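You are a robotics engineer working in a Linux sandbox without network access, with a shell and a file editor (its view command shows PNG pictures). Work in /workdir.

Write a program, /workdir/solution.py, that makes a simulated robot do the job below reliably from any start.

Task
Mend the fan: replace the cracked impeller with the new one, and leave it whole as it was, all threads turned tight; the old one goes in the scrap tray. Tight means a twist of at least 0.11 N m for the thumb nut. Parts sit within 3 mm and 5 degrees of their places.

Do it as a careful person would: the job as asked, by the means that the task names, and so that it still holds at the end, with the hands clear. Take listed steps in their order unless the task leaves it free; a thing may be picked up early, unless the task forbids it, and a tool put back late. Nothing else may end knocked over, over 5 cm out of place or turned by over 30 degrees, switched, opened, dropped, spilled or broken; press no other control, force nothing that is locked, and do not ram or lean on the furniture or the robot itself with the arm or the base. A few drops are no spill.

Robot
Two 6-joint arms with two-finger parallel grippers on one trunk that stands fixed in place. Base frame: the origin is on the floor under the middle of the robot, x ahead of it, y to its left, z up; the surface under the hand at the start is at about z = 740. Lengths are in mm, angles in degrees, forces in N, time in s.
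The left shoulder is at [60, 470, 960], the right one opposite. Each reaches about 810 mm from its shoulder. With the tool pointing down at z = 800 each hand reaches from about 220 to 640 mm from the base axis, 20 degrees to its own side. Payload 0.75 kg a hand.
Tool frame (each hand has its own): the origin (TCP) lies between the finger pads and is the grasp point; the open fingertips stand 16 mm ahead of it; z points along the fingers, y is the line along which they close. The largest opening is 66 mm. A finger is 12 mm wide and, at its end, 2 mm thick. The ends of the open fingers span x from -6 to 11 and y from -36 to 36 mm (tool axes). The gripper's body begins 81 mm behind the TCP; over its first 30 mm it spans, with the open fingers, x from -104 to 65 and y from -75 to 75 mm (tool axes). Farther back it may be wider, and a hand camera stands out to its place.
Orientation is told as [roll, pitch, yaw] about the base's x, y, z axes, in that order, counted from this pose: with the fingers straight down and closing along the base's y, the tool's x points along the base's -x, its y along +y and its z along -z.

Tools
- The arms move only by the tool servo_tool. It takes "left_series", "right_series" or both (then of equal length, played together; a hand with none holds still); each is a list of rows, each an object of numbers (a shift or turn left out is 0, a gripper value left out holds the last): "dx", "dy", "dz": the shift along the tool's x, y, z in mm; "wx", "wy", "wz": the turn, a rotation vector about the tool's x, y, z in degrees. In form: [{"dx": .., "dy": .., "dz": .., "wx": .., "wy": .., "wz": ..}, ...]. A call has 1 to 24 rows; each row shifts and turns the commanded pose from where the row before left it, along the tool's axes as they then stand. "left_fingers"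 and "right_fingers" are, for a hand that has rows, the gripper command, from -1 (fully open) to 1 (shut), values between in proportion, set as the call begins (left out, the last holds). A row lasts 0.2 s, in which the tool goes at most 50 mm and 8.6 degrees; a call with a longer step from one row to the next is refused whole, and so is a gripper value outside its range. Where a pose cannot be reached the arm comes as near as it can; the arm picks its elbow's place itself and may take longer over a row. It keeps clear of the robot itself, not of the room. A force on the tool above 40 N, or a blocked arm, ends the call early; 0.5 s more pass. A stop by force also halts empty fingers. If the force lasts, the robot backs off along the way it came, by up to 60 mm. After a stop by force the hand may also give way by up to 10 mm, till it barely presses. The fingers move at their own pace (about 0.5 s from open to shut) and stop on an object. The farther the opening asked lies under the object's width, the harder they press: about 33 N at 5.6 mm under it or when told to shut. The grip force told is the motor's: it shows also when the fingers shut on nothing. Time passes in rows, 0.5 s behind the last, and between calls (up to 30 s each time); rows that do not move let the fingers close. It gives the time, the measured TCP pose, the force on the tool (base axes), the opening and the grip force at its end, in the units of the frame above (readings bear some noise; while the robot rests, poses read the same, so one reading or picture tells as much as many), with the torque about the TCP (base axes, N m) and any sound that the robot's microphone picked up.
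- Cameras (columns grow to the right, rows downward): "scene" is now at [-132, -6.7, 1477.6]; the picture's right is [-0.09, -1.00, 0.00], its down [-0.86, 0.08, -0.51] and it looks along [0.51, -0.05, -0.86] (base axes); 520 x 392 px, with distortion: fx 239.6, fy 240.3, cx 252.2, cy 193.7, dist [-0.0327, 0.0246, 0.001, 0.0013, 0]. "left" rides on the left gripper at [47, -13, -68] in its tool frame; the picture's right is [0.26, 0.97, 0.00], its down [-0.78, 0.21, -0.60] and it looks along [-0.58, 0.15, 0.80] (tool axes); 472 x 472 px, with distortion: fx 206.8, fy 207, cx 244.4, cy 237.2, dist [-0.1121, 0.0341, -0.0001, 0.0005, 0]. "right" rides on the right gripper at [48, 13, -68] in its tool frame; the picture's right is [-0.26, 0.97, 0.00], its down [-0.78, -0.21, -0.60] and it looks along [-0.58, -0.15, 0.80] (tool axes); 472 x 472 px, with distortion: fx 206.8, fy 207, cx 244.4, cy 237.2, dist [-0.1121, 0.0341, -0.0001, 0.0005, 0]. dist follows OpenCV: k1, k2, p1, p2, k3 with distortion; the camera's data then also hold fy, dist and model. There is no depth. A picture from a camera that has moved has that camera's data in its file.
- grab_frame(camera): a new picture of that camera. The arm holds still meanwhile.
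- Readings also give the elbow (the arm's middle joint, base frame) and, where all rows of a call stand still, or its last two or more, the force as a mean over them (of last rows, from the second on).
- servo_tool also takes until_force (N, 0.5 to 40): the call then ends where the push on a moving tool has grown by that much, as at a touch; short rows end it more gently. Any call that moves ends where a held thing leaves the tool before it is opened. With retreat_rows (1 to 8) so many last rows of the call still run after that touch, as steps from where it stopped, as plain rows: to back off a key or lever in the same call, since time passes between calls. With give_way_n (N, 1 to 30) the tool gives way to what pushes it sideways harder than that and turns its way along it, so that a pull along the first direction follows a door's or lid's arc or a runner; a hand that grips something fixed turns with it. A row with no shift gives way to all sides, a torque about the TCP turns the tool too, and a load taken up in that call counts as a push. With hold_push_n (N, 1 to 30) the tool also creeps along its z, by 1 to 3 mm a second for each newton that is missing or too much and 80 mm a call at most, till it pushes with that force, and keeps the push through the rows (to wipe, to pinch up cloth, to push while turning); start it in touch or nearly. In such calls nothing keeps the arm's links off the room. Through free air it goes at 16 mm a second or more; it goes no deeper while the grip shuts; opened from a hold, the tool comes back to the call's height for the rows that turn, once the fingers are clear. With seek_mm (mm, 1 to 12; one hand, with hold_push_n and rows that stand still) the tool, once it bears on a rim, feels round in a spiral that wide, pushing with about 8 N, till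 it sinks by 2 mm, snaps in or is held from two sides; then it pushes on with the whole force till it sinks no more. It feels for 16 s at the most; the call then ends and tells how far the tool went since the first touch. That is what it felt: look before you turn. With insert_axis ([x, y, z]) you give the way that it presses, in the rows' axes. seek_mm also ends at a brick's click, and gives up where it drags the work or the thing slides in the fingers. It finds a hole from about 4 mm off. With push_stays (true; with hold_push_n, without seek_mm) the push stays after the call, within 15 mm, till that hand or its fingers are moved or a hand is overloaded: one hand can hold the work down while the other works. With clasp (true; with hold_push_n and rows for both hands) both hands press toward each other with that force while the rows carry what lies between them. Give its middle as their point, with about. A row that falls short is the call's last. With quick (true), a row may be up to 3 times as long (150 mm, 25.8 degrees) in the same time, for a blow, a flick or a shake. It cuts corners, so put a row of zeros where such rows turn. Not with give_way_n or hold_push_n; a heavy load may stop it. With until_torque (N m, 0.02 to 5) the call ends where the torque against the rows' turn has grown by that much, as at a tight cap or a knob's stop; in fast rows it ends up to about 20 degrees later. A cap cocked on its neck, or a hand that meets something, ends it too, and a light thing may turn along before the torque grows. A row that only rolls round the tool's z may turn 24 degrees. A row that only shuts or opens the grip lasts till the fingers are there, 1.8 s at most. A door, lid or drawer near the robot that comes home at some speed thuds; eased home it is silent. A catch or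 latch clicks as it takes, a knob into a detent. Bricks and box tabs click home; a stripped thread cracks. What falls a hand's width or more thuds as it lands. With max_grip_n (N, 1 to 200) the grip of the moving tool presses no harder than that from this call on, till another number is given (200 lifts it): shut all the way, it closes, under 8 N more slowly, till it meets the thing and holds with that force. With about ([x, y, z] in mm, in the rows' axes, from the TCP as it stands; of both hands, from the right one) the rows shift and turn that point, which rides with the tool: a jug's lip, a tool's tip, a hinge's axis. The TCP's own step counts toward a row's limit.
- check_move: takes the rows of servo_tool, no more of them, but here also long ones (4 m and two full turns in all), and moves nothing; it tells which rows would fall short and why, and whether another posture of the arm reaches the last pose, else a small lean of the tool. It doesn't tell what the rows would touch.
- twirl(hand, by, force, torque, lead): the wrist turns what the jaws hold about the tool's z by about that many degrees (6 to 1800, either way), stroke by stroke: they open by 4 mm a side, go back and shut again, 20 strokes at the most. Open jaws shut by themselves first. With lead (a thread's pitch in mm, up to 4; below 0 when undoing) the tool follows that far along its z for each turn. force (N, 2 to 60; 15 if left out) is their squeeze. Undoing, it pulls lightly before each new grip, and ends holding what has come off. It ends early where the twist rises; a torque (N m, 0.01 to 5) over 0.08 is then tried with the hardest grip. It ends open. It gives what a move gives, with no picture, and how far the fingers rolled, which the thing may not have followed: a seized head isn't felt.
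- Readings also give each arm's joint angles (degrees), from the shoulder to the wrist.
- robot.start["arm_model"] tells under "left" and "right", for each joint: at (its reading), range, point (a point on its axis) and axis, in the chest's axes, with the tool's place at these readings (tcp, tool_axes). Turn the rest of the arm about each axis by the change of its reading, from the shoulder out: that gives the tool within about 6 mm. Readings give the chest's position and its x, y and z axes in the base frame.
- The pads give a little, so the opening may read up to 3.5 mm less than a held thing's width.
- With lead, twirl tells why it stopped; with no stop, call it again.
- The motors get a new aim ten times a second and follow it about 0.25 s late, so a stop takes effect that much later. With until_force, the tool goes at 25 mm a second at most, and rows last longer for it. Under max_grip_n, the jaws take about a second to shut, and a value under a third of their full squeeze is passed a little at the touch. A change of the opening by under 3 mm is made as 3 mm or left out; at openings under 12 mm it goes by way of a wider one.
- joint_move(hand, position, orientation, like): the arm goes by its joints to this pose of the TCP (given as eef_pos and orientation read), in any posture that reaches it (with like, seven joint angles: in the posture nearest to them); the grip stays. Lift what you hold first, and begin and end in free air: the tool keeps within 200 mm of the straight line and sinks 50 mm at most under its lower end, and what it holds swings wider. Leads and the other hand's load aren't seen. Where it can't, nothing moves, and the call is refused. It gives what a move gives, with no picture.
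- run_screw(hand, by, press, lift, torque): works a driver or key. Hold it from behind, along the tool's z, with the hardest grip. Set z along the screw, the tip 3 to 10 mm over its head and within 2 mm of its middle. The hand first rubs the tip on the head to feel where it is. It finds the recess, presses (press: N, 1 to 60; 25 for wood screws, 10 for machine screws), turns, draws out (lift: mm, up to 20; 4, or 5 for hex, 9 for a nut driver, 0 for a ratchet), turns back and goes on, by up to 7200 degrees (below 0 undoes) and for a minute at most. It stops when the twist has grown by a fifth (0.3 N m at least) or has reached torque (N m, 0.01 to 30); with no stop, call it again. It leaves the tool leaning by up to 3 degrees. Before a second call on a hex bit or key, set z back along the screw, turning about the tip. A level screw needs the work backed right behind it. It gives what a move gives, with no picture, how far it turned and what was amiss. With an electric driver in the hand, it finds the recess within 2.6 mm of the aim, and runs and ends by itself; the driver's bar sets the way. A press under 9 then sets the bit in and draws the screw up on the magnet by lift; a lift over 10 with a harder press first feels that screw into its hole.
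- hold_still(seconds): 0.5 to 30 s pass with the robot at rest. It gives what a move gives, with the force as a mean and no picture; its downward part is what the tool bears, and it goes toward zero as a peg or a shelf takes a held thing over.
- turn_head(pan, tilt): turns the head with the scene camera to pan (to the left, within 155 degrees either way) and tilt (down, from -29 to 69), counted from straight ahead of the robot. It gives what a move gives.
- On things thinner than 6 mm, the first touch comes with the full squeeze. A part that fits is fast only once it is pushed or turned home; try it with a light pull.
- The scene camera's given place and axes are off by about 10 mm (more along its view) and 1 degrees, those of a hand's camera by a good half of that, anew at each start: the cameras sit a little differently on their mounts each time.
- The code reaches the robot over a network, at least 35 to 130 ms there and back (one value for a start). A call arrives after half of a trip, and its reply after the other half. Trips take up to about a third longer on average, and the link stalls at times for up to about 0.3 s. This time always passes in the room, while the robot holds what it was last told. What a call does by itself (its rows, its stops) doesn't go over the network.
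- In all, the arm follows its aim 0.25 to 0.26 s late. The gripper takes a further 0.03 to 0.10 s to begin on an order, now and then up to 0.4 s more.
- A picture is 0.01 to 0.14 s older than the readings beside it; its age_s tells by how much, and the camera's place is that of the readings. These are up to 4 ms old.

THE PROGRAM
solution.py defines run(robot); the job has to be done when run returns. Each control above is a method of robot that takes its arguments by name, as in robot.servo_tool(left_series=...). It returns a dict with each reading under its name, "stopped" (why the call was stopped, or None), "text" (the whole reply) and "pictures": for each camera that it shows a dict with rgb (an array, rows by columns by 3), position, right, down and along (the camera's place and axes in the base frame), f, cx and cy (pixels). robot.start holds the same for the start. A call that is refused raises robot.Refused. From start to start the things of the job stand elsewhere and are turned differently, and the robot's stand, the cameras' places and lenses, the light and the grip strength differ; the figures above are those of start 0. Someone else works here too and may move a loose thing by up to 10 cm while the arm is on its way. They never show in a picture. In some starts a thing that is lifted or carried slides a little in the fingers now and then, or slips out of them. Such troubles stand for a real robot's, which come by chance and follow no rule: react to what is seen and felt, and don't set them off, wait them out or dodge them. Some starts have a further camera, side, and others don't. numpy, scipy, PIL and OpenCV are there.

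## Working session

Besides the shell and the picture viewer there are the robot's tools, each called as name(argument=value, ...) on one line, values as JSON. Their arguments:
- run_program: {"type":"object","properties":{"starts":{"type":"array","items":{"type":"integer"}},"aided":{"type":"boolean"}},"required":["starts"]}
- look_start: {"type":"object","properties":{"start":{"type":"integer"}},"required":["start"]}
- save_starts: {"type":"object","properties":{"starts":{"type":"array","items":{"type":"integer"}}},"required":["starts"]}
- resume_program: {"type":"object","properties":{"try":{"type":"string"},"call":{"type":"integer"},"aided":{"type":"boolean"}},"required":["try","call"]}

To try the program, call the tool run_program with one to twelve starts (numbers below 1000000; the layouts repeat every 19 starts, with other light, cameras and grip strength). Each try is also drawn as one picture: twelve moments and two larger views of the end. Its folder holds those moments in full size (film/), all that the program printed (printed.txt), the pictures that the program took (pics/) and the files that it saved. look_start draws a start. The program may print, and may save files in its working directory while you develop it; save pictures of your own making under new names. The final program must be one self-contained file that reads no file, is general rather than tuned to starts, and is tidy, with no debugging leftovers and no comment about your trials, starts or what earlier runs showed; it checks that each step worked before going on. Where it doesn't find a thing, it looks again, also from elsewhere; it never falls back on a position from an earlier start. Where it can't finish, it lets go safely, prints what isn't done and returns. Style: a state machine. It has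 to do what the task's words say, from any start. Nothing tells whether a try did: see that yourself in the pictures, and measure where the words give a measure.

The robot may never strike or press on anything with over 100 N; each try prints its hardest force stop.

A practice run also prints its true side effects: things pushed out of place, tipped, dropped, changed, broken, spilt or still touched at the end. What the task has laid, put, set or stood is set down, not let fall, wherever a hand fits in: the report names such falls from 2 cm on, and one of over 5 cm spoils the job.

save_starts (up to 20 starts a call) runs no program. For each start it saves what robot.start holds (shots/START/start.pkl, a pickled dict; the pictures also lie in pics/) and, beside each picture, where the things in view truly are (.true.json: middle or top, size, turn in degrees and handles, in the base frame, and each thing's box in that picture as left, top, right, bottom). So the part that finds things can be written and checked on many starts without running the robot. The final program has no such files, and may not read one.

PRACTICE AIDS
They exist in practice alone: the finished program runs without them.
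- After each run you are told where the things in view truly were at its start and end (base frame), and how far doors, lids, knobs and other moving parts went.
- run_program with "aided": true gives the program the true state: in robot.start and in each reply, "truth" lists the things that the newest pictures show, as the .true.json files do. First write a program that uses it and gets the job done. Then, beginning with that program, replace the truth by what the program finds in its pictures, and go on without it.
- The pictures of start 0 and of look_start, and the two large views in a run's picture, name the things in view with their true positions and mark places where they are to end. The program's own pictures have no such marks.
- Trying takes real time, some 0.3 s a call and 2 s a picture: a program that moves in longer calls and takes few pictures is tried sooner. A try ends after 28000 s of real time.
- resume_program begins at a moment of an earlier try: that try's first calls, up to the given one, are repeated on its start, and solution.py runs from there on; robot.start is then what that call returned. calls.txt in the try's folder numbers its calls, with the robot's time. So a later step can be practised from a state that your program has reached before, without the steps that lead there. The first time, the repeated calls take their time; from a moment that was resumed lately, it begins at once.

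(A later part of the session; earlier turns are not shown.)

```bash
cd /workdir/dev; cat src/e_bench.py
```

```text
# ---------------------------------------------------------------- finding, taking and putting down

CLEAR_Z = TABLE_Z + 120
STAND_X = 200.0
NEAR_HOLD, FAR_HOLD = (60.5, 40.5), (70.0, 52.0)
HOLD_LEAN, HOLD_ROLL = 33.0, 160.0
DIAGONAL = 33.8


class Bench:
    """The two arms, the things on the table, and the handling that all steps share."""

    def __init__(self, robot):
        self.robot = robot
        self.left, self.right = Arm(robot, 'left'), Arm(robot, 'right')
        self.left.other, self.right.other = self.right, self.left
        self.tray = Thing('scrap tray', (80, 80), 25, 'pale', 0.6)
        self.fan = Thing('fan', (110, 75), 89, 'pale', 0.55, closed_fan_edges, 'blue', (), 32, 13, range(-9, 10, 3), 4.0)
        self.guard = Thing('guard', (63.5,), 56, 'pale', 0.4, guard_edges, 'blue', GUARD_SOLIDS, 32, 13, range(-15, 15, 3), 0.5)
        self.nut = Thing('thumb nut', (13,), 14, 'dark', 0.35, nut_edges, 'brightest', NUT_SOLIDS, 25, 9.5)
        self.old = Thing('cracked impeller', (48,), 32, 'yellow', 0.3, hub_edges, 'red', IMPELLER_SOLIDS, 26, 11)
        self.new = Thing('new impeller', (48,), 32, 'blue', 0.35, hub_edges, 'blue', IMPELLER_SOLIDS, 26, 11)
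        self.things = (self.tray, self.fan, self.guard, self.nut, self.old, self.new)
        self.guard.on_fan = self.nut.on_fan = self.old.on_fan = True
        self.holding = False
        self.fan_way = []
        self.scene_error = np.eye(4)

    def on_table(self, but=None):
        return [t for t in self.things
                if t.pose is not None and not t.on_fan and t not in (but, self.left.load, self.right.load)]

    def set_guard(self, on):
        self.guard.on_fan = on
        self.fan.edges, self.fan.top = (closed_fan_edges, 89) if on else (open_fan_edges, 64)

    def seat(self, height):
        return raised(self.fan.pose, height)

    # seeing

    def spot(self, view, camera, thing, within=None):
        """Find a thing roughly by its colour and outline, anywhere or near its last place."""
        top = TopView(view, camera, min(0.7 * thing.top, 12 if thing is self.fan else 20))
        for other in self.on_table(but=thing):
            if thing.colour in ('pale', 'dark') and not (thing is self.tray and other is self.old):
                top.blank(other.pose, np.add(other.half, 0 if len(other.half) == 2 else 6))
        allowed = top.xy[..., 0] < (700 if thing.colour == 'pale' else 800)
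        if within:
            allowed &= norm(top.xy - thing.pose[:2, 3], axis=-1) < within
        period = {self.fan: 180, self.tray: 90}.get(thing, 1)
        score, pose = top.best(thing.colour, thing.half, np.arange(0, period, 5), allowed)
        note(spot=(thing.name, score, pose))
        if score < thing.least_score:
            return False
        yaw = 0.0 if thing.pose is None else yaw_of(thing.pose)
        thing.pose = flat(*pose[:3, 3], yaw + (wrap(yaw_of(pose) - yaw, period) if period > 1 else 0))
        return True

    def survey(self, things):
        """Look for things with the scene camera, the arms out of its way."""
        self.rest(self.right)
        self.rest(self.left)
        for pan, tilt in ((0, 55), (-15, 48), (15, 48)):
            self.robot.turn_head(pan=pan, tilt=tilt)
            view = View(self.robot.grab_frame(camera='scene')['pictures']['scene'])
            things = [t for t in things if not self.spot(view, self.scene_error @ view.pose, t)]
            if not things:
                return
        raise Trouble('the %s is not to be seen' % things[0].name)

    def find(self, arm, thing):
        """Bring an empty hand over a thing on the table and locate it."""
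        for attempt in range(6):
            if attempt == 3:
                self.survey([thing])
            last = thing.pose
            above = last[:3, 3] + (0, 0, thing.top + (150 if thing.edges is None else 70) + 50 * (attempt % 3 == 2))
            self.travel(arm, reaching(arm.side, above, (0, 0, 70)[attempt % 3]), opening=66)
            view = arm.look()
            if self.spot(view, arm.pose @ arm.mount, thing, 170) and apart(last, thing.pose) < 45:
                if thing.edges is None or arm.track(view, thing, 25):
                    return view
        raise Trouble('the %s was not found' % thing.name)

    def watch(self, arm, thing, slack=2.0):
        """Look again at a thing that is close below the hand, and at what the hand holds."""
        self.check_load(arm)
        view = arm.look()
        if arm.load and not arm.gauge(view):
            raise Trouble('the %s does not sit in the fingers as it should' % arm.load.name)
        if not (arm.track(view, thing, slack) or arm.track(view, thing, 12)):
            raise Trouble('the %s is not where it was' % thing.name)
        return view

    # moving

    def clear_height(self, arm, T):
        """How high the TCP has to be for the hand and its load to pass over what lies on the way to T."""
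        if not arm.load:
            return CLEAR_Z + TIP
        way = np.linspace(arm.load_pose[:2, 3], (T @ arm.held)[:2, 3], 40)
        reach = max(arm.load.half[0], 40) + 20
        top = max([t.top for t in self.on_table() if t.gap(way).min() < reach], default=5)
        return TABLE_Z + top + 10 + arm.pose[2, 3] - arm.load_pose[2, 3]

    def travel(self, arm, T, opening=None):
        """Go to T: up, across and down."""
        if apart(arm.pose, T) > 20:
            z = self.clear_height(arm, T)
            if arm.pose[2, 3] < z - 3:
                arm.move(raised(arm.pose, z - arm.pose[2, 3]), 12)
            if T[2, 3] < z:
                arm.move(raised(T, z - T[2, 3]))
        arm.move(T, 25 if apart(arm.pose, T) > 20 else 12)
        if opening is not None and abs(arm.width - opening) > 3:
            arm.fingers(opening)
        self.check_load(arm)

    def rest(self, arm):
        if arm is self.left:
            self.stop_holding()
        place = SHOULDER[arm.side] * (1, 1.02, 1) + (340, 0, -25)
        if norm(apply(arm.pose, (0, 0, TIP)) - place) > 40:
            self.travel(arm, pointing(place, 0, 20))

    def check_load(self, arm):
        if arm.load and arm.width < arm.load.width - 7:
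            raise Trouble('the %s slipped out of the fingers' % arm.load.name)

    # taking and putting

    def grasp_for(self, side, thing, poses, across=2.5):
        """Lean and tool pose, in the thing's axes, of the most upright grasp that reaches all its poses."""
        tip = apply(poses[0], (0, 0, thing.top - thing.depth))
        for lean in range(0, 56, 2):
            for swing in sorted(range(-50, 51, 10), key=abs):
                grasp = inv(poses[0]) @ pointing(tip, heading_to(side, tip) + swing, lean, 0, across)
                if all(stretch(side, raised(pose, dz) @ grasp) < EASY_STRETCH for pose in poses for dz in (0, 30)):
                    return lean, grasp
        return 90, None

    def grip(self, arm, thing, grasp, height=None):
        """Shut the fingers on a thing on the table, or on a part of the fan that sits at that height."""
        if grasp is None:
            raise Trouble('the %s is out of reach' % thing.name)

        def target():
            return (thing.pose if height is None else self.seat(height)) @ grasp
        seen = thing if height is None else self.fan
        self.travel(arm, raised(target(), thing.depth + 22), opening=thing.width + 20)
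        self.watch(arm, seen, 3)
        arm.settle(raised(target(), thing.depth + 6), across=1.5, along=3)
        if arm.lower(raised(target(), 1), lag=3.5, step=6):
            raise Trouble('the fingers landed on something at the %s' % thing.name)
        self.watch(arm, seen, 1 if height is not None else 0)
        arm.settle(target(), along=1.2)
        thing.pose = target() @ inv(grasp)
        self.shut_on(arm, thing)

    def shut_on(self, arm, thing):
        arm.fingers(0)
        if not thing.width - 5 < arm.width < thing.width + 2:
            raise Trouble('the fingers did not get hold of the %s' % thing.name)

    def carry(self, arm, thing):
        """From here on the gripped thing rides with the hand."""
        held = inv(arm.pose) @ thing.pose
        arm.load, arm.held = thing, frame((0, -apply(held, (0, 0, thing.top - thing.depth / 2))[1], 0)) @ held
        thing.on_fan = False

    def pick_up(self, arm, thing, grasp):
        self.grip(arm, thing, grasp)
        self.carry(arm, thing)
        arm.move(raised(arm.pose, 16), 4, free=False)
        self.check_load(arm)

    def facing(self, arm, source, p):
        """The pose at p for a round thing, turned as far as the arm swings from source to there."""
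        swing = heading_to(arm.side, p) - heading_to(arm.side, source[:3, 3])
        return flat(*p, yaw_of(source) + swing)

    def put_down(self, arm, pose):
        """Set the load down at pose and let go."""
        self.travel(arm, raised(pose, 14) @ inv(arm.held))
        arm.settle(raised(pose, 10) @ inv(arm.held), across=1.5, along=3, tries=4)
        landed = arm.lower(raised(pose, -15) @ inv(arm.held))
        self.check_load(arm)
        if not landed:
            raise Trouble('the %s found nothing to stand on' % arm.load.name)
        self.let_go(arm)

    def let_go(self, arm):
        """Open the fingers where they are and lift them clear."""
        load = arm.load
        if load:
            load.pose = flat(*arm.load_pose[:2, 3], TABLE_Z, yaw_of(arm.load_pose))
        arm.load = None
        arm.slacken()
        arm.fingers(min(arm.width + 18, 66))
        arm.slacken()
        arm.move(raised(arm.pose, 35), 8, free=False)

    def free_spot(self, arm, thing, near):
        """A place on the table for a round thing, well within the arm's reach and clear of the others."""
        xy = grid(600, 10)[:, :2]
        reach = norm(xy - SHOULDER[arm.side][:2], axis=1)
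        gaps = [t.gap(xy) for t in self.on_table(but=thing)] + [footprint_gap(pose, self.fan.half, xy) for pose in self.fan_way]
        own_side = (xy[:, 1] - self.fan.pose[1, 3]) * np.sign(SHOULDER[arm.side][1])
        room = np.min(gaps + [xy[:, 0] - STAND_X, 720 - xy[:, 0], 620 - abs(xy[:, 1]), own_side], 0)
        cost = norm(xy - near[:2, 3], axis=1) + 12 * np.maximum(max(thing.half[0], 30) + 55 - room, 0)
        cost += 20 * np.maximum(abs(reach - 440) - 100, 0)
        return np.r_[xy[cost.argmin()], TABLE_Z]

    def park(self, arm):
        here = arm.load_pose
        self.put_down(arm, self.facing(arm, here, self.free_spot(arm, arm.load, here)))

    # holding the housing down

    def hold_pose(self, corner):
        """The left hand's pose for pressing on the plate, on the diagonal that points to its shoulder."""
        to_shoulder = apply(inv(self.fan.pose), SHOULDER['left'])
        tip = apply(self.fan.pose, (*(np.sign(to_shoulder[:2]) * corner), PLATE_TOP + 3))
        return pointing(tip, heading_to('left', tip), HOLD_LEAN, HOLD_ROLL, 3.3)

    def hold_fan(self, corner, newtons):
        """Press the housing onto the table with the left fingertips."""
        arm = self.left

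        def backed_off(distance):
            return self.hold_pose(corner) @ frame((0, 0, -distance))
        if self.holding:
            arm.slacken()
            arm.move(arm.pose @ frame((0, 0, -15)), 5, free=False)
        else:
            self.travel(arm, raised(self.hold_pose(corner), 115), opening=0)
            self.watch(arm, self.fan, 12)
            arm.move(backed_off(50), 12)
        self.holding = True
        arm.move(backed_off(14), 8)
        arm.settle(raised(self.hold_pose(corner), 8), across=1.5, along=3, tries=5)
        landed = arm.lower(raised(self.hold_pose(corner), -12), lag=3.0, step=3.0)
        if not landed or abs(arm.pose[2, 3] - self.hold_pose(corner)[2, 3]) > 7 or not arm.press(newtons):
            raise Trouble('the left hand does not bear on the plate')

    def stop_holding(self):
        if self.holding:
            self.holding = False
            self.left.slacken()
            self.left.move(self.left.pose @ frame((0, 0, -60)), 10, free=False)
```

```bash
cd /workdir/dev; cat src/f_job.py; cat wrap.py
```

```text
# ---------------------------------------------------------------- the job

STROKE = 150.0
TIGHT = 0.2
OFFSETS = [(0.0, 0.0)] + [(r * np.cos(a), r * np.sin(a)) for r, n in ((1.5, 6), (3.0, 8)) for a in np.arange(n) * 2 * np.pi / n]


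class Job(Bench):
    """The states of the job. Each checks its own result and returns the next state."""

    def __init__(self, robot):
        super().__init__(robot)
        self.home = None
        self.calibrated = set()

    def look_around(self):
        for arm in (self.left, self.right):
            if arm not in self.calibrated:
                if not arm.calibrate():
                    self.travel(arm, reaching(arm.side, SHOULDER[arm.side] * (1, 0.6, 1) + (380, 0, -30)), opening=66)
                    if not arm.calibrate():
                        raise Trouble('the %s camera does not show its fingers' % arm.side)
                self.calibrated.add(arm)
        self.survey([self.tray, self.fan, self.new])
        return self.bring_fan_in

    # the fan is moved to where both hands can work on it, and back at the end

    def nearer_arm(self, *poses):
        return min((self.right, self.left), key=lambda arm: max(stretch(arm.side, pose @ frame(R=DOWN)) for pose in poses))

    def work_place(self):
        """The pose for the fan that suits both arms best and can be reached without touching the tray."""
        fan, (hx, hy) = self.fan.pose, self.fan.half
        rim = np.array([(x, y, 0) for x in np.linspace(-hx, hx, 9) for y in np.linspace(-hy, hy, 7) if abs(x) == hx or abs(y) == hy])
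        xy = np.vstack([fan[:2, 3], grid(100, 10)[:, :2] + (400, -60)])
        shifts, to_left = xy - fan[:2, 3], SHOULDER['left'][:2] - xy

        def room(shift, yaw):
            return self.tray.gap(apply(fan @ flat(0, 0, 0, yaw), rim)[None, :, :2] + shift[:, None]).min(1)
        room_now = min(room(shifts[:1], 0)[0], 30)
        base = 0.02 * norm(shifts, axis=1) + 0.3 * np.maximum(abs(norm(to_left, axis=1) - 625) - 12, 0)
        base += 0.4 * np.maximum(norm(SHOULDER['right'][:2] - xy, axis=1) - 540, 0) + np.maximum(380 - xy[:, 0], 0)
        best = (np.inf, fan)
        for yaw in range(-60, 61, 6):
            skew = abs(abs(wrap(bearing(to_left.T) - yaw_of(fan) - yaw, 180)) - DIAGONAL)
            cost = base + 0.05 * abs(yaw) + 0.6 * np.maximum(skew - 10, 0) + 0.3 * np.maximum(35 - room(shifts, yaw), 0)
            cost += sum(2 * np.maximum(room_now - 3 - room(t * shifts, t * yaw), 0) for t in (0.25, 0.5, 0.75, 1))
            cost[0] -= 5 * (yaw == 0)
            if cost.min() < best[0]:
                best = (cost.min(), flat(*xy[cost.argmin()], TABLE_Z, yaw_of(fan) + yaw))
        return best[1]

    def clear_way(self, goal):
        """Move the new impeller aside if the fan would come too near it on its way to goal."""
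        new = self.new
        self.fan_way = [between(self.fan.pose, goal, t) for t in np.linspace(0, 1, 6)]
        gaps = [footprint_gap(pose, self.fan.half, new.pose[:2, 3]) - new.half[0] for pose in self.fan_way]
        if not new.on_fan and min(gaps) < min(gaps[0] - 2, 35):
            self.rest(self.left)
            self.find(self.right, new)
            self.pick_up(self.right, new, self.grasp_for('right', new, [new.pose])[1])
            self.park(self.right)

    def shift_fan(self, goal):
        """Carry the closed fan by its knob, just above the table."""
        arm = self.nearer_arm(self.fan.pose, goal)
        self.rest(arm.other)
        self.find(arm, self.fan)
        self.pick_up(arm, self.fan, self.grasp_for(arm.side, self.fan, [self.fan.pose, goal])[1])
        arm.move(raised(goal, 14) @ inv(arm.held), 12)
        self.put_down(arm, goal)
        self.find(arm, self.fan)

    def fan_is_at(self, goal, distance, angle):
        return apart(self.fan.pose, goal) < distance and abs(wrap(yaw_of(self.fan.pose) - yaw_of(goal))) < angle

    def bring_fan_in(self):
        seen, arm = self.fan.pose, self.nearer_arm(self.fan.pose)
        self.rest(arm.other)
        self.find(arm, self.fan)
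        if self.home is None and apart(seen, self.fan.pose) < 35:
            self.scene_error = frame(self.fan.pose[:3, 3] - seen[:3, 3])
            for thing in (self.tray, self.new):
                thing.pose = self.scene_error @ thing.pose
        if self.home is None:
            self.home = self.fan.pose
        goal = self.work_place()
        note(work=goal)
        if not self.fan_is_at(goal, 1, 1):
            self.clear_way(goal)
            self.shift_fan(goal)
            if not self.fan_is_at(goal, 15, 8):
                raise Trouble('the fan did not get to the work place')
        self.fan_way = []
        return self.pull_guard

    def put_fan_back(self):
        for _ in range(3):
            if self.fan_is_at(self.home, 8, 3):
                break
            self.shift_fan(self.home)
        if not self.fan_is_at(self.home, 20, 10):
            raise Trouble('the fan is not back in its place')
        return self.stand_clear

    def stand_clear(self):
        self.rest(self.right)
        self.rest(self.left)

    # the guard

    def pull_guard(self):
        arm, guard = self.right, self.guard
        if not guard.on_fan:
            return self.undo_nut
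        self.rest(arm)
        self.hold_fan(NEAR_HOLD, 28)
        away = heading_to('left', self.fan.pose[:3, 3])
        grasp = pointing((0, 0, guard.top - guard.depth), away + 20 - yaw_of(self.fan.pose))
        self.travel(arm, raised(self.seat(GUARD_SEAT) @ grasp, 80), opening=66)
        self.watch(arm, self.fan, 5)
        self.grip(arm, guard, grasp, GUARD_SEAT)
        start, arm.heard = arm.pose, ''
        held = inv(start) @ guard.pose
        with suppress(Stopped):
            for _ in range(16):
                pull = -arm.force[2]
                if 'pop' in arm.heard or arm.pose[2, 3] > start[2, 3] + 12 or pull > 34:
                    break
                sideways = 1.5 * (pull > 12) * np.array([np.cos(np.radians(away)), np.sin(np.radians(away))])
                arm.push((*sideways, 3.5))
                note(pull=-arm.force[2])
                if self.left.force[2] > 33:
                    self.left.press(28)
        if 'pop' not in arm.heard and (abs(arm.force[2]) > 8 or arm.pose[2, 3] < start[2, 3] + 5):
            raise Trouble('the guard does not come off')
        guard.pose = arm.pose @ held
        self.carry(arm, guard)
        self.set_guard(False)
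        arm.move(raised(start, 44), 8)
        self.watch(arm, self.fan, 4)
        self.park(arm)
        return self.undo_nut

    def fit_guard(self):
        arm, guard = self.right, self.guard
        self.rest(self.left)
        if not guard.on_fan:
            self.find(arm, guard)
            self.fetch(guard)
            self.hover(72)
            self.line_up(SHROUD_TOP + 8)
            arm.heard = ''
            self.insert(SHROUD_TOP + 4, GUARD_SEAT + 4.5)
            for newtons in (12, 20, 26, 31, 35):
                arm.press(newtons, (0, 0, 0))
                note(pushed=(arm.force[2], self.load_height(), arm.heard))
                if 'snap' in arm.heard:
                    break
            self.let_go(arm)
            self.set_guard(True)
        self.find(arm, self.fan)
        return self.put_fan_back

    # lining a part up with the shaft

    def fetch(self, thing, across=2.5):
        """Pick up a thing just found, with the right hand upright; a far one is first brought nearer."""
        arm = self.right
        lean, grasp = self.grasp_for('right', thing, [thing.pose], across)
        if lean > 4:
            self.pick_up(arm, thing, grasp)
            self.park(arm)
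            self.find(arm, thing)
            lean, grasp = self.grasp_for('right', thing, [thing.pose], across)
        self.pick_up(arm, thing, grasp)

    def load_height(self):
        return self.right.load_pose[2, 3] - TABLE_Z

    def over_shaft(self, height, offset=(0, 0)):
        """The right hand's pose with its load level over the shaft, its underside at that height."""
        arm = self.right
        yaw = yaw_of(self.fan.pose if arm.load is self.guard else arm.load_pose)
        return flat(*(self.fan.pose[:2, 3] + offset), TABLE_Z + height, yaw) @ inv(arm.held)

    def hover(self, height):
        arm = self.right
        above = self.facing(arm, arm.load_pose, self.seat(height)[:3, 3]) @ inv(arm.held)
        self.travel(arm, self.over_shaft(height) if arm.load is self.guard else above)
        self.watch(arm, self.fan, 4)

    def line_up(self, height):
        arm = self.right
        arm.settle(self.over_shaft(height), across=1.5, point=arm.held[:3, 3])
        self.watch(arm, self.fan, 1)

    def insert(self, above, inside):
        """Lower the load from the height above until it is under the height inside, trying round about."""
        arm = self.right
        for offset in OFFSETS:
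            arm.settle(self.over_shaft(above, offset), across=0.6, point=arm.held[:3, 3])
            arm.lower(self.over_shaft(inside - 4, offset), lag=3.0)
            self.check_load(arm)
            note(insert=(offset, self.load_height()))
            if self.load_height() < inside:
                return offset
            arm.move(self.over_shaft(above, offset), 4, free=False)
        raise Trouble('the %s does not go on' % arm.load.name)

    # the impellers

    def scrap_old(self):
        arm, old, tray = self.left, self.old, self.tray
        self.stop_holding()
        self.rest(self.right)
        self.find(arm, tray)
        self.find(arm, self.fan if old.on_fan else old)
        source = self.seat(IMPELLER_SEAT) if old.on_fan else old.pose
        goal = self.facing(arm, source, tray.pose[:3, 3] + (0, 0, 4))
        grasp = self.grasp_for('left', old, [source, goal])[1]
        if old.on_fan:
            self.grip(arm, old, grasp, IMPELLER_SEAT)
            self.carry(arm, old)
            arm.move(raised(arm.pose, SHAFT_TOP - IMPELLER_SEAT + 12), 4, free=False)
            self.watch(arm, self.fan, 3)
        else:
            self.pick_up(arm, old, grasp)
        self.put_down(arm, goal)
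        view = self.find(arm, tray)
        if not self.spot(view, arm.pose @ arm.mount, old, 120) or tray.gap(old.pose[:2, 3]) > -45:
            raise Trouble('the cracked impeller is not in the tray')
        return self.fit_new

    def fit_new(self):
        arm, new = self.right, self.new
        self.rest(self.left)
        self.find(arm, new)
        self.fetch(new)
        self.hover(SHAFT_TOP + 14)
        self.line_up(SHAFT_TOP + 6)
        offset = self.insert(SHAFT_TOP + 4, SHAFT_TOP - 7)
        arm.lower(self.over_shaft(IMPELLER_SEAT - 8, offset), lag=3.5, step=3.0)
        note(down=self.load_height())
        self.let_go(arm)
        new.on_fan = True
        height = self.height_on_shaft(self.watch(arm, self.fan, 3), new, IMPELLER_SEAT)
        if height is None or height > IMPELLER_SEAT + 3:
            raise Trouble('the new impeller is not down on its seat')
        return self.do_up_nut

    def height_on_shaft(self, view, thing, about):
        """The height at which the right camera sees a part on the shaft, or None."""
        img = view.shade(thing.shade)
        T = inv(self.right.pose @ self.right.mount) @ self.seat(about)
        rough = search(view, img, T, thing.edges, grid(0, 1, np.arange(-8, 12, 0.5)))
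        x, _, share = fit(view, img, lambda x: T @ frame(x), thing.edges, np.diag([0.4, 0.4, 5.0]) ** 2, rough[:3, 3], (2, 1.5))
        note(height=(thing.name, share, x + (0, 0, about)))
        return about + x[2] if share > 0.4 else None

    # the nut

    def nut_pose(self, height, roll):
        """The right hand upright on the shaft's axis, round the nut at that height, with its last joint at roll."""
        tip = self.seat(height + self.nut.top - self.nut.depth)[:3, 3]
        T = pointing(tip, heading_to('right', tip), across=0)
        return T @ frame(R=turn((0, 0, roll - joints_for('right', T)[5])))

    def reach_round_nut(self, roll):
        """Bring the open right fingers round the nut on the shaft; gives the nut's height."""
        arm = self.right
        self.travel(arm, self.nut_pose(NUT_SEAT + 60, roll), opening=40)
        self.watch(arm, self.fan, 5)
        arm.settle(self.nut_pose(NUT_SEAT + 22, roll), across=1.5, along=3)
        height = self.height_on_shaft(self.watch(arm, self.fan, 1), self.nut, NUT_SEAT + 3)
        if height is None:
            raise Trouble('the nut is not on the shaft')
        if arm.lower(self.nut_pose(height + 1, roll), lag=3.5, step=6):
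            raise Trouble('the fingers landed on something at the nut')
        return height

    def regrip_nut(self, height, roll):
        """Take a new grip on the nut with the last joint at roll; gives the nut's height."""
        arm = self.right
        if arm.width < 32:
            arm.slacken()
            arm.fingers(40)
            arm.slacken()
        arm.roll(roll)
        seen = self.height_on_shaft(self.watch(arm, self.fan, 1), self.nut, height)
        if seen is None:
            raise Trouble('the nut is not on the shaft')
        height = max(seen, NUT_SEAT)
        arm.settle(self.nut_pose(height, roll), across=0.9)
        self.shut_on(arm, self.nut)
        return height

    def nut_is_free(self):
        """Pull lightly at the gripped nut; a free one is left lifted."""
        arm = self.right
        start = arm.pose
        for rise, least in ((6, 1.0), (9, 3.0), (12, 6.5)):
            arm.move(raised(start, rise), free=False)
            note(rise=(rise, arm.pose[2, 3] - start[2, 3], arm.force[2]))
            if arm.pose[2, 3] < start[2, 3] + least:
                arm.move(start, free=False)
                return False
        return True

    def undo_nut(self):
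        arm, nut = self.right, self.nut
        if not nut.on_fan:
            return self.scrap_old
        self.hold_fan(FAR_HOLD, 26)
        height = self.reach_round_nut(STROKE)
        for _ in range(16):
            height = self.regrip_nut(height, STROKE)
            arm.roll(-STROKE)
            nut.pose = self.seat(height)
            self.carry(arm, nut)
            arm.load, nut.on_fan = None, True
            if height > SHAFT_TOP - 2.2 and self.nut_is_free():
                arm.load, nut.on_fan = nut, False
                arm.move(raised(arm.pose, 8), 8)
                arm.roll(0)
                self.watch(arm, self.fan, 2)
                self.park(arm)
                return self.scrap_old
        raise Trouble('the nut does not come off')

    def start_nut(self):
        """Set the nut on the shaft and turn it until the thread holds it."""
        arm, nut = self.right, self.nut
        self.find(arm, nut)
        self.fetch(nut, across=0)
        self.hover(SHAFT_TOP + 16)
        for offset in OFFSETS[:7]:
            arm.roll(-STROKE)
            self.line_up(SHAFT_TOP + 6)
            arm.settle(self.over_shaft(SHAFT_TOP + 3.5, offset), across=0.6, point=arm.held[:3, 3])
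            arm.lower(self.over_shaft(SHAFT_TOP - 8, offset), lag=2.0, step=1.5)
            note(insert=(offset, self.load_height()))
            arm.roll(STROKE, 12)
            self.check_load(arm)
            if not self.nut_is_free():
                arm.load, nut.on_fan = None, True
                return
        raise Trouble('the nut does not take the thread')

    def twist_on_nut(self):
        arm, readings = self.right, []
        for _ in range(3):
            arm.send([arm.aim])
            readings.append(arm.torque[2])
        note(twist=(np.mean(readings), arm.aim[5] - arm.q[5], arm.q[5]))
        return np.mean(readings)

    def tighten(self):
        """Turn on in small steps; gives the greatest twist that the nut took."""
        arm, most = self.right, 0.0
        self.left.press(24)
        for _ in range(15):
            if most < TIGHT and arm.aim[5] < STROKE + 15:
                arm.roll(arm.aim[5] + 2.5)
                if arm.torque[2] > max(most, 0.12):
                    most = max(most, self.twist_on_nut())
        return most

    def do_up_nut(self):
        arm = self.right
        self.rest(arm)
        self.hold_fan(FAR_HOLD, 26)
        if self.nut.on_fan:
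            height = self.reach_round_nut(-STROKE)
        else:
            self.start_nut()
            height = SHAFT_TOP - 1
        wanted = TIGHT
        for _ in range(16):
            height = self.regrip_nut(height, -STROKE)
            try:
                arm.roll(STROKE - 10, 12 if height > NUT_SEAT + 2.2 else 4, until_torque=0.07)
                seated = arm.torque[2] > 0.08
            except Stopped:
                seated = True
            if seated and self.tighten() < wanted:
                wanted = max(wanted - 0.025, 0.15)
            elif seated:
                arm.roll(arm.aim[5] - 1.5)
                self.let_go(arm)
                height = self.height_on_shaft(self.watch(arm, self.fan, 2), self.nut, NUT_SEAT)
                if height is None or height > NUT_SEAT + 2.5:
                    raise Trouble('the nut is tight but not down on the impeller')
                self.stop_holding()
                return self.fit_guard
        raise Trouble('the nut does not get tight')

    # after trouble

    def recover(self):
        """Put down what is held, and bring both hands off the work."""
        for arm in (self.right, self.left):
            arm.doubt()
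            if arm.load and arm.width > arm.load.width - 7:
                self.park(arm)
            elif arm is self.left and self.holding:
                self.stop_holding()
            elif arm.load or arm.pose[2, 3] < CLEAR_Z:
                self.let_go(arm)


def run(robot):
    job = Job(robot)
    state, failures = job.look_around, 0
    while state:
        try:
            note(state=state.__name__)
            state, failures = state(), 0
        except (Trouble, robot.Refused) as trouble:
            print('%s: %s' % (state.__name__, trouble))
            note(trouble=str(trouble))
            failures += 1
            with suppress(Trouble, robot.Refused):
                job.recover()
            if failures == 4:
                print('not done: %s and what follows' % state.__name__)
                return

import pickle, time, traceback, sys, copy, base64
_LOG = []
def _snapshot(job):
    plain = lambda o: {k: copy.deepcopy(v) for k, v in vars(o).items() if isinstance(v, (np.ndarray, float, int, bool, str, type(None)))}
    return dict(job=plain(job), arms=[plain(a) for a in (job.left, job.right)], things=[plain(t) for t in job.things])
def note(**kw):
    if 'state' in kw: kw['snap'] = _snapshot(sys._getframe(1).f_locals['job'])
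    if _LOG: _LOG[-1][3].setdefault('n', []).append(kw)
    if 'trouble' in kw:
        print('   at call', len(_LOG) - 1)
        if sum('trouble' in k for e in _LOG for k in e[3].get('n', [])) >= MAX_TROUBLE: raise SystemExit
    if kw.get('state') == STOP_AT: raise SystemExit
class Logged:
    def __init__(self, robot):
        self.r = robot; self.start = robot.start; self.Refused = robot.Refused; _LOG.clear(); _LOG.append(('start', {}, robot.start, {}))
        if 'RESUME' in globals():
            self.start = dict(RESUME['start'])
    def __getattr__(self, name):
        def call(**kw):
            t = time.process_time(); x = getattr(self.r, name)(**kw); _LOG.append((name, kw, x, {'cpu': t})); return x
        return call
if 'RESUME_B64' in globals():
    RESUME = pickle.loads(base64.b64decode(RESUME_B64))
    def look_around(self):
        s = RESUME['snap']; vars(self).update(s['job'])
        for o, d in zip((self.left, self.right) + self.things, s['arms'] + s['things']): vars(o).update(d)
        self.set_guard(self.guard.on_fan); self.calibrated = {self.left, self.right}
        return getattr(self, RESUME['state'])
    Job.look_around = look_around
_run = run
def run(robot):
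    t0 = time.time()
    try: _run(Logged(robot))
    except SystemExit: pass
    except Exception: print(traceback.format_exc()[-700:])
    finally:
        pickle.dump(_LOG, open('log.pkl', 'wb')); print('real', round(time.time() - t0), 'calls', len(_LOG) - 1, 'cpu', round(time.process_time()))
```

```bash
cd /workdir; ls; ls tries 2>/dev/null | tail -30; cd dev; cat sub.py pp.py ov.py sm.py lg.py resume.py
```

```text
dev
pics
runs
shots
solution.py
start0
def sub(f,a,b,n=1):
    f='/workdir/dev/src/'+{'a':'a_math.py','b':'b_vision.py','c':'c_models.py','d':'d_arm.py','e':'e_bench.py','f':'f_job.py'}.get(f,f)
    s=open(f).read(); assert s.count(a)>=1,(f,a); assert n==0 or s.count(a)==1,('multi',f,a); open(f,'w').write(s.replace(a,b))
# pictures of a run by call number -> /tmp/m.png
from lg import *
L=load(sys.argv[1]); S=float(sys.argv[2]); ims=[]
for a in sys.argv[3:]:
    if ':' in a and not a.split(':')[0].isdigit(): L=load(a.split(':')[0]); a=a.split(':')[1]
    img=np.asarray(list(L[int(a)][2]['pictures'].values())[0]['rgb']); img=(255*(img/255.)**0.75).astype(np.uint8)
    img=cv2.resize(img[:392,:472],None,fx=S,fy=S,interpolation=cv2.INTER_CUBIC); cv2.putText(img,a,(5,20),0,0.7,(255,255,0),2); ims.append(img)
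c=min(len(ims),2 if S>1.4 else 3)
while len(ims)%c: ims.append(ims[0]*0)
cv2.imwrite('/tmp/m.png',np.vstack([np.hstack(ims[i:i+c]) for i in range(0,len(ims),c)])[...,::-1])
import sys
from lg import *
L=load(sys.argv[1]); out=[]
S=2
for a in sys.argv[2:]:
    i,*k=a.split(':'); i=int(i)
    name,kw,r,nt=L[i]; pic=list(r['pictures'].values())[0]
    img=np.asarray(pic['rgb']); img=(255*(img/255.)**0.75).astype(np.uint8)
    img=cv2.resize(img,None,fx=S,fy=S,interpolation=cv2.INTER_CUBIC)
    fits=[d['fit'] for d in nt.get('n',[]) if 'fit' in d]
    if k: fits=[fits[int(j)] for j in k[0].split(',')]
    for uv,good in fits:
        for p,g in zip(uv,good): cv2.circle(img,tuple(np.round((p+0.5)*S-0.5).astype(int)),1,(0,255,0) if g else (255,0,0),-1)
    cv2.putText(img,a,(5,20),0,0.7,(255,255,0),2)
    out.append(img[:int(img.shape[0]*0.75)])
n=len(out); c=2 if n>1 else 1
while len(out)%c: out.append(out[0]*0)
im=np.vstack([np.hstack(out[i:i+c]) for i in range(0,len(out),c)])
cv2.imwrite('/tmp/m.png',im[...,::-1])
# one-line summaries of runs
from lg import *
import os
for d in sorted(glob.glob(f'/workdir/runs/{sys.argv[1]}_start*'),key=lambda s:int(s.split('start')[-1])):
    if len(sys.argv)>2 and d.split('start')[-1] not in sys.argv[2:]: continue
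    L=load(os.path.basename(d)); out=[]; low=[]
    for i,(name,kw,r,nt) in enumerate(L):
        for l in r.get('text','').split('\n'):
            if l.startswith('heard'): out.append(f'[{i}:{l[7:30]}]')
        for n in nt.get('n',[]):
            if 'state' in n: out.append(f"|{n['state'][:9]}@{i}")
            if 'pull' in n: pull=n['pull']; out=[o for k,o in enumerate(out) if not(o.startswith('pull') and k==len(out)-1)]+[f'pull{pull:.0f}']
            if 'insert' in n: out.append(f"ins{n['insert'][1]:.1f}")
            if 'down' in n: out.append(f"dn{n['down']:.1f}")
            if 'twist' in n: out.append(f"tw{n['twist'][0]:.2f}")
            if 'pushed' in n: out.append(f"p{n['pushed'][0]:.0f}N/{n['pushed'][1]:.1f}")
            if 'resync' in n and not r.get('stopped') and norm(n["resync"][1][:3])>25: low.append(f"{i}:sync")
            if 'trouble' in n: out.append(f"!!{i}:{n['trouble'][:50]}")
            if 'rise' in n and n['rise'][0]==6: out.append(f"r{n['rise'][1]:.1f}")
            if 'share' in n and n['share']<0.62: low.append(f"{i}:{n.get('name','cal')[:3]}{n['share']:.2f}")
            if 'gauge' in n and n['gauge'][0]<0.55: low.append(f"{i}:g{n['gauge'][0]:.2f}")
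            if 'gauge' in n and norm(n['gauge'][1][:3])>2: low.append(f"{i}:slid{n['gauge'][1].round(1)}")
            if 'height' in n and n['height'][1]<0.55: low.append(f"{i}:h{n['height'][1]:.2f}")
    print(d.split('/')[-1],*out,'LOW',*low)
import sys,pickle,glob
exec(open('/workdir/dev/all.py').read())
np.set_printoptions(precision=1,suppress=True,linewidth=200)
def load(run): return pickle.load(open(glob.glob(f'/workdir/runs/{run}/log.pkl')[0],'rb'))
def fmt(v):
    if isinstance(v,np.ndarray) and v.shape==(4,4): return f"({v[0,3]:.1f} {v[1,3]:.1f} {v[2,3]:.1f} y{yaw_of(v):.1f})"
    if isinstance(v,(float,np.floating)): return f"{v:.2f}"
    if isinstance(v,(tuple,list)): return '('+' '.join(map(fmt,v))+')'
    return str(v)
HIDE={'snap','fit','q','offset','mount','width','side','goal','pose','trail','play','x','name'}
def truth(r,names): return ' '.join(f"{t['name'][-5:]}:{','.join(str(int(c)) for c in t.get('centre',t.get('top')))},y{int(t['yaw'])},t{t.get('tilt',0)}" for t in r.get('truth',[]) if any(n in t['name'] for n in names))
if __name__=='__main__':
    L=load(sys.argv[1]); a,b=int(sys.argv[2]),int(sys.argv[3]); mode=sys.argv[4] if len(sys.argv)>4 else 'n'; names=sys.argv[5:]
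    for i,(name,kw,r,nt) in enumerate(L):
        if not a<=i<=b: continue
        notes=' '.join(f'{k}={fmt(v)}' for d in nt.get('n',[]) for k,v in d.items() if k not in HIDE or (k in('goal','pose') and 'a' in mode) or (k in ('x',) and 'x' in mode))
        heard=' '.join(l for l in r.get('text','').split('\n') if l.startswith('heard')); stop=(r.get('stopped') or '')[:110]
        if name=='servo_tool':
            s='left' if 'left_series' in kw else 'right'
            if 'a' in mode or notes or heard or stop: print(i,s[0]+str(len(kw[s+'_series'])),*([np.array(r[s+'_eef_pos'])] if 'pose=' not in notes and 'a' in mode else []),f"F{np.array(r[s+'_force'])} w{r[s+'_width']}",notes,heard,stop,truth(r,names))
        elif notes: print(i,kw.get('camera',name)[0].upper(),notes,truth(r,names))
# resume.py RUN STATE -> writes /tmp/resume_extra.py and prints the call
import sys,base64
from lg import *
L=load(sys.argv[1])
for i,e in enumerate(L):
    for d in e[3].get('n',[]):
        if d.get('state')==sys.argv[2]:
            st={k:v for k,v in L[0][2].items() if k not in('pictures','truth')}
            st['pictures']={c:{k:v for k,v in p.items() if k!='rgb'} for c,p in L[0][2]['pictures'].items()}
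            open('/tmp/resume_extra.py','w').write("RESUME_B64=%r\n"%base64.b64encode(pickle.dumps(dict(start=st,snap=d['snap'],state=d['state']))))
            print('call',i); sys.exit()
```

View /workdir/start0/pics/000_scene.png

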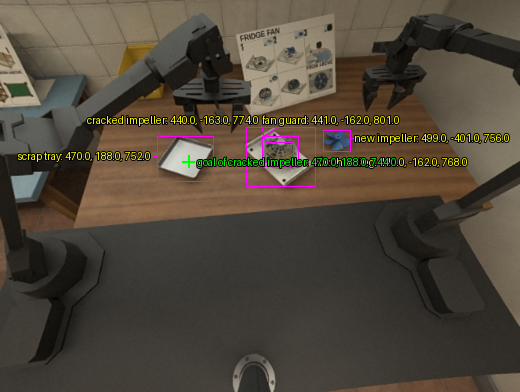

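```bash
cd /workdir/dev; python3 pp.py 021_start71 1.5 466 483 485 487; python3 sm.py 021 | cut -c1-700
```

```text
021_start38 |look_arou@0 |bring_fan@7 |pull_guar@42 pull17 [83:pop] pull2 |undo_nut@100 r0.2 r3.4 |scrap_old@207 |fit_new@250 ins47.0 dn16.8 |do_up_nut@302 ins55.7 r0.1 tw0.17 tw0.24 |fit_guard@436 ins34.7 p10N/34.5 p18N/34.3 p26N/34.4 [476:snap] p29N/33.2 |put_fan_b@483 |stand_cle@516 LOW
021_start39 |look_arou@0 |bring_fan@6 |pull_guar@44 pull12 [82:pop] pull3 |undo_nut@100 !!108:the left hand does not bear on the plate |undo_nut@114 r1.2 r2.4 |scrap_old@222 |fit_new@273 ins44.7 dn18.5 |do_up_nut@330 ins56.4 r1.0 tw0.11 tw0.21 |fit_guard@461 ins35.5 p14N/34.5 p18N/34.4 [498:snap] p25N/33.1 |put_fan_b@505 |stand_cle@543 LOW 84:g0.47 84:slid[-1.6 -1.  -2.4 -0.1 -0.4 -0.3]
021_start42 |look_arou@0 |bring_fan@6 |pull_guar@48 pull13 [89:pop] pull4 |undo_nut@106 !!118:the left hand does not bear on the plate |undo_nut@124 r0.4 r1.5 |scrap_old@232 |fit_new@275 ins45.7 dn18.3 |do_up_nut@335 ins54.8 r0.8 tw0.21 |fit_guard@471 ins35.1 p10N/34.6 p20N/34.4 [514:snap] p25N/33.7 |put_fan_b@521 |stand_cle@554 LOW 299:g0.55
021_start43 |look_arou@0 |bring_fan@7 |pull_guar@45 pull20 [85:pop] pull3 |undo_nut@102 r0.6 r2.2 |scrap_old@209 |fit_new@254 ins43.4 dn18.2 |do_up_nut@302 !!347:stopped in row 5 (left hand): the force on the too |do_up_nut@365 ins55.4 r0.7 tw0.14 tw0.18 tw0.24 |fit_guard@503 ins34.7 p13N/34.6 p18N/34.6 [545:snap] p27N/33.7 |put_fan_b@552 |stand_cle@625 LOW 87:g0.52 346:slid[-0.   0.5 -2.1  0.5  0.3  0. ]
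021_start49 |look_arou@0 |bring_fan@6 |pull_guar@40 pull12 [77:pop] pull5 |undo_nut@95 r1.3 r6.4 |scrap_old@210 |fit_new@259 !!267:the new impeller is not where it was |fit_new@271 ins44.5 dn17.6 |do_up_nut@326 ins55.6 r0.2 tw0.13 tw0.08 tw0.11 tw0.18 tw0.22 |fit_guard@472 ins34.6 p11N/34.3 p18N/34.0 [514:snap] p28N/32.9 |put_fan_b@522 |stand_cle@553 LOW 267:new0.04 267:new0.24
021_start51 |look_arou@0 |bring_fan@6 |pull_guar@44 pull14 [80:pop] pull2 |undo_nut@97 r0.2 r4.3 |scrap_old@207 |fit_new@250 ins43.7 dn17.2 |do_up_nut@300 !!326:the thumb nut is not where it was |do_up_nut@332 !!364:the right arm would meet the robot |do_up_nut@370 !!396:the right arm would meet the robot |do_up_nut@402 !!432:the right arm would meet the robot LOW 326:thu0.06 326:thu0.28
021_start53 |look_arou@0 |bring_fan@7 |pull_guar@80 pull14 [125:pop] pull15 |undo_nut@143 r4.4 |scrap_old@263 |fit_new@312 ins43.7 dn18.0 |do_up_nut@373 ins55.5 r0.3 !!460:the nut is not on the shaft |do_up_nut@466 !!498:the nut is not on the shaft |do_up_nut@504 !!534:the nut is not on the shaft |do_up_nut@540 !!585:the nut is not on the shaft LOW 438:h0.54 449:h0.48 460:h0.35 498:h0.31 534:h0.31 575:h0.50 585:h0.33
021_start54 |look_arou@0 |bring_fan@7 |pull_guar@80 pull12 [118:pop] pull3 |undo_nut@135 r1.2 r4.8 |scrap_old@240 |fit_new@303 ins44.3 dn18.6 |do_up_nut@358 ins55.5 r0.3 tw0.17 tw0.26 |fit_guard@495 ins35.3 p13N/34.4 p19N/34.3 [538:snap] p25N/33.5 |put_fan_b@547 |stand_cle@585 LOW
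021_start55 |look_arou@0 |bring_fan@6 |pull_guar@45 pull20 [89:pop] pull3 |undo_nut@107 r2.4 |scrap_old@212 |fit_new@255 ins43.5 dn19.0 |do_up_nut@313 ins54.5 r0.2 tw0.20 |fit_guard@458 !!480:the guard does not sit in the fingers as it should |fit_guard@497 ins34.8 p12N/34.3 p22N/33.9 p24N/33.9 [534:snap] p30N/32.4 |put_fan_b@542 |stand_cle@583 LOW 350:slid[ 0.4 -0.5 -2.  -0.5  0.   0. ] 480:g0.41 480:slid[-0.2  0.8 -4.5 -0.2 -0.2 -0.7] 516:slid[-0.3  0.2 -3.9 -0.4 -0.2 -0.4]
021_start60 |look_arou@0 |bring_fan@7 |pull_guar@87 pull17 [125:pop] pull3 |undo_nut@146 r1.0 r5.1 |scrap_old@261 |fit_new@307 ins46.0 dn18.5 |do_up_nut@356 ins55.8 r0.6 tw0.14 tw0.19 tw0.26 |fit_guard@502 ins35.3 p14N/33.9 p20N/33.9 [544:snap] p25N/32.5 |put_fan_b@551 |stand_cle@590 LOW
021_start66 |look_arou@0 |bring_fan@7 |pull_guar@75 pull20 [116:pop] pull2 |undo_nut@134 r0.4 r2.3 |scrap_old@237 |fit_new@278 !!286:the new impeller is not where it was |fit_new@290 ins43.3 dn18.9 |do_up_nut@347 ins56.1 r-0.1 !!450:the nut is not on the shaft |do_up_nut@456 tw0.21 |fit_guard@534 ins35.2 p14N/34.4 p18N/34.3 p26N/34.1 [574:snap] p33N/33.0 |put_fan_b@582 |stand_cle@616 LOW 286:new0.29 286:new0.37 450:h0.33
021_start71 |look_arou@0 |bring_fan@7 |pull_guar@44 pull18 [80:pop] pull4 |undo_nut@97 r3.5 |scrap_old@205 |fit_new@257 !!277:the new impeller is not where it was |fit_new@281 !!296:the new impeller is not where it was |fit_new@300 !!344:stopped in row 8 (right hand): the held thing left |fit_new@348 ins44.9 dn18.5 |do_up_nut@402 !!454:stopped in row 5 (right hand): the held thing left |do_up_nut@460 !!503:the thumb nut was not found |do_up_nut@503 !!540:the thumb nut was not found LOW 277:new0.31 277:new0.46 296:new0.59 296:new0.59
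```

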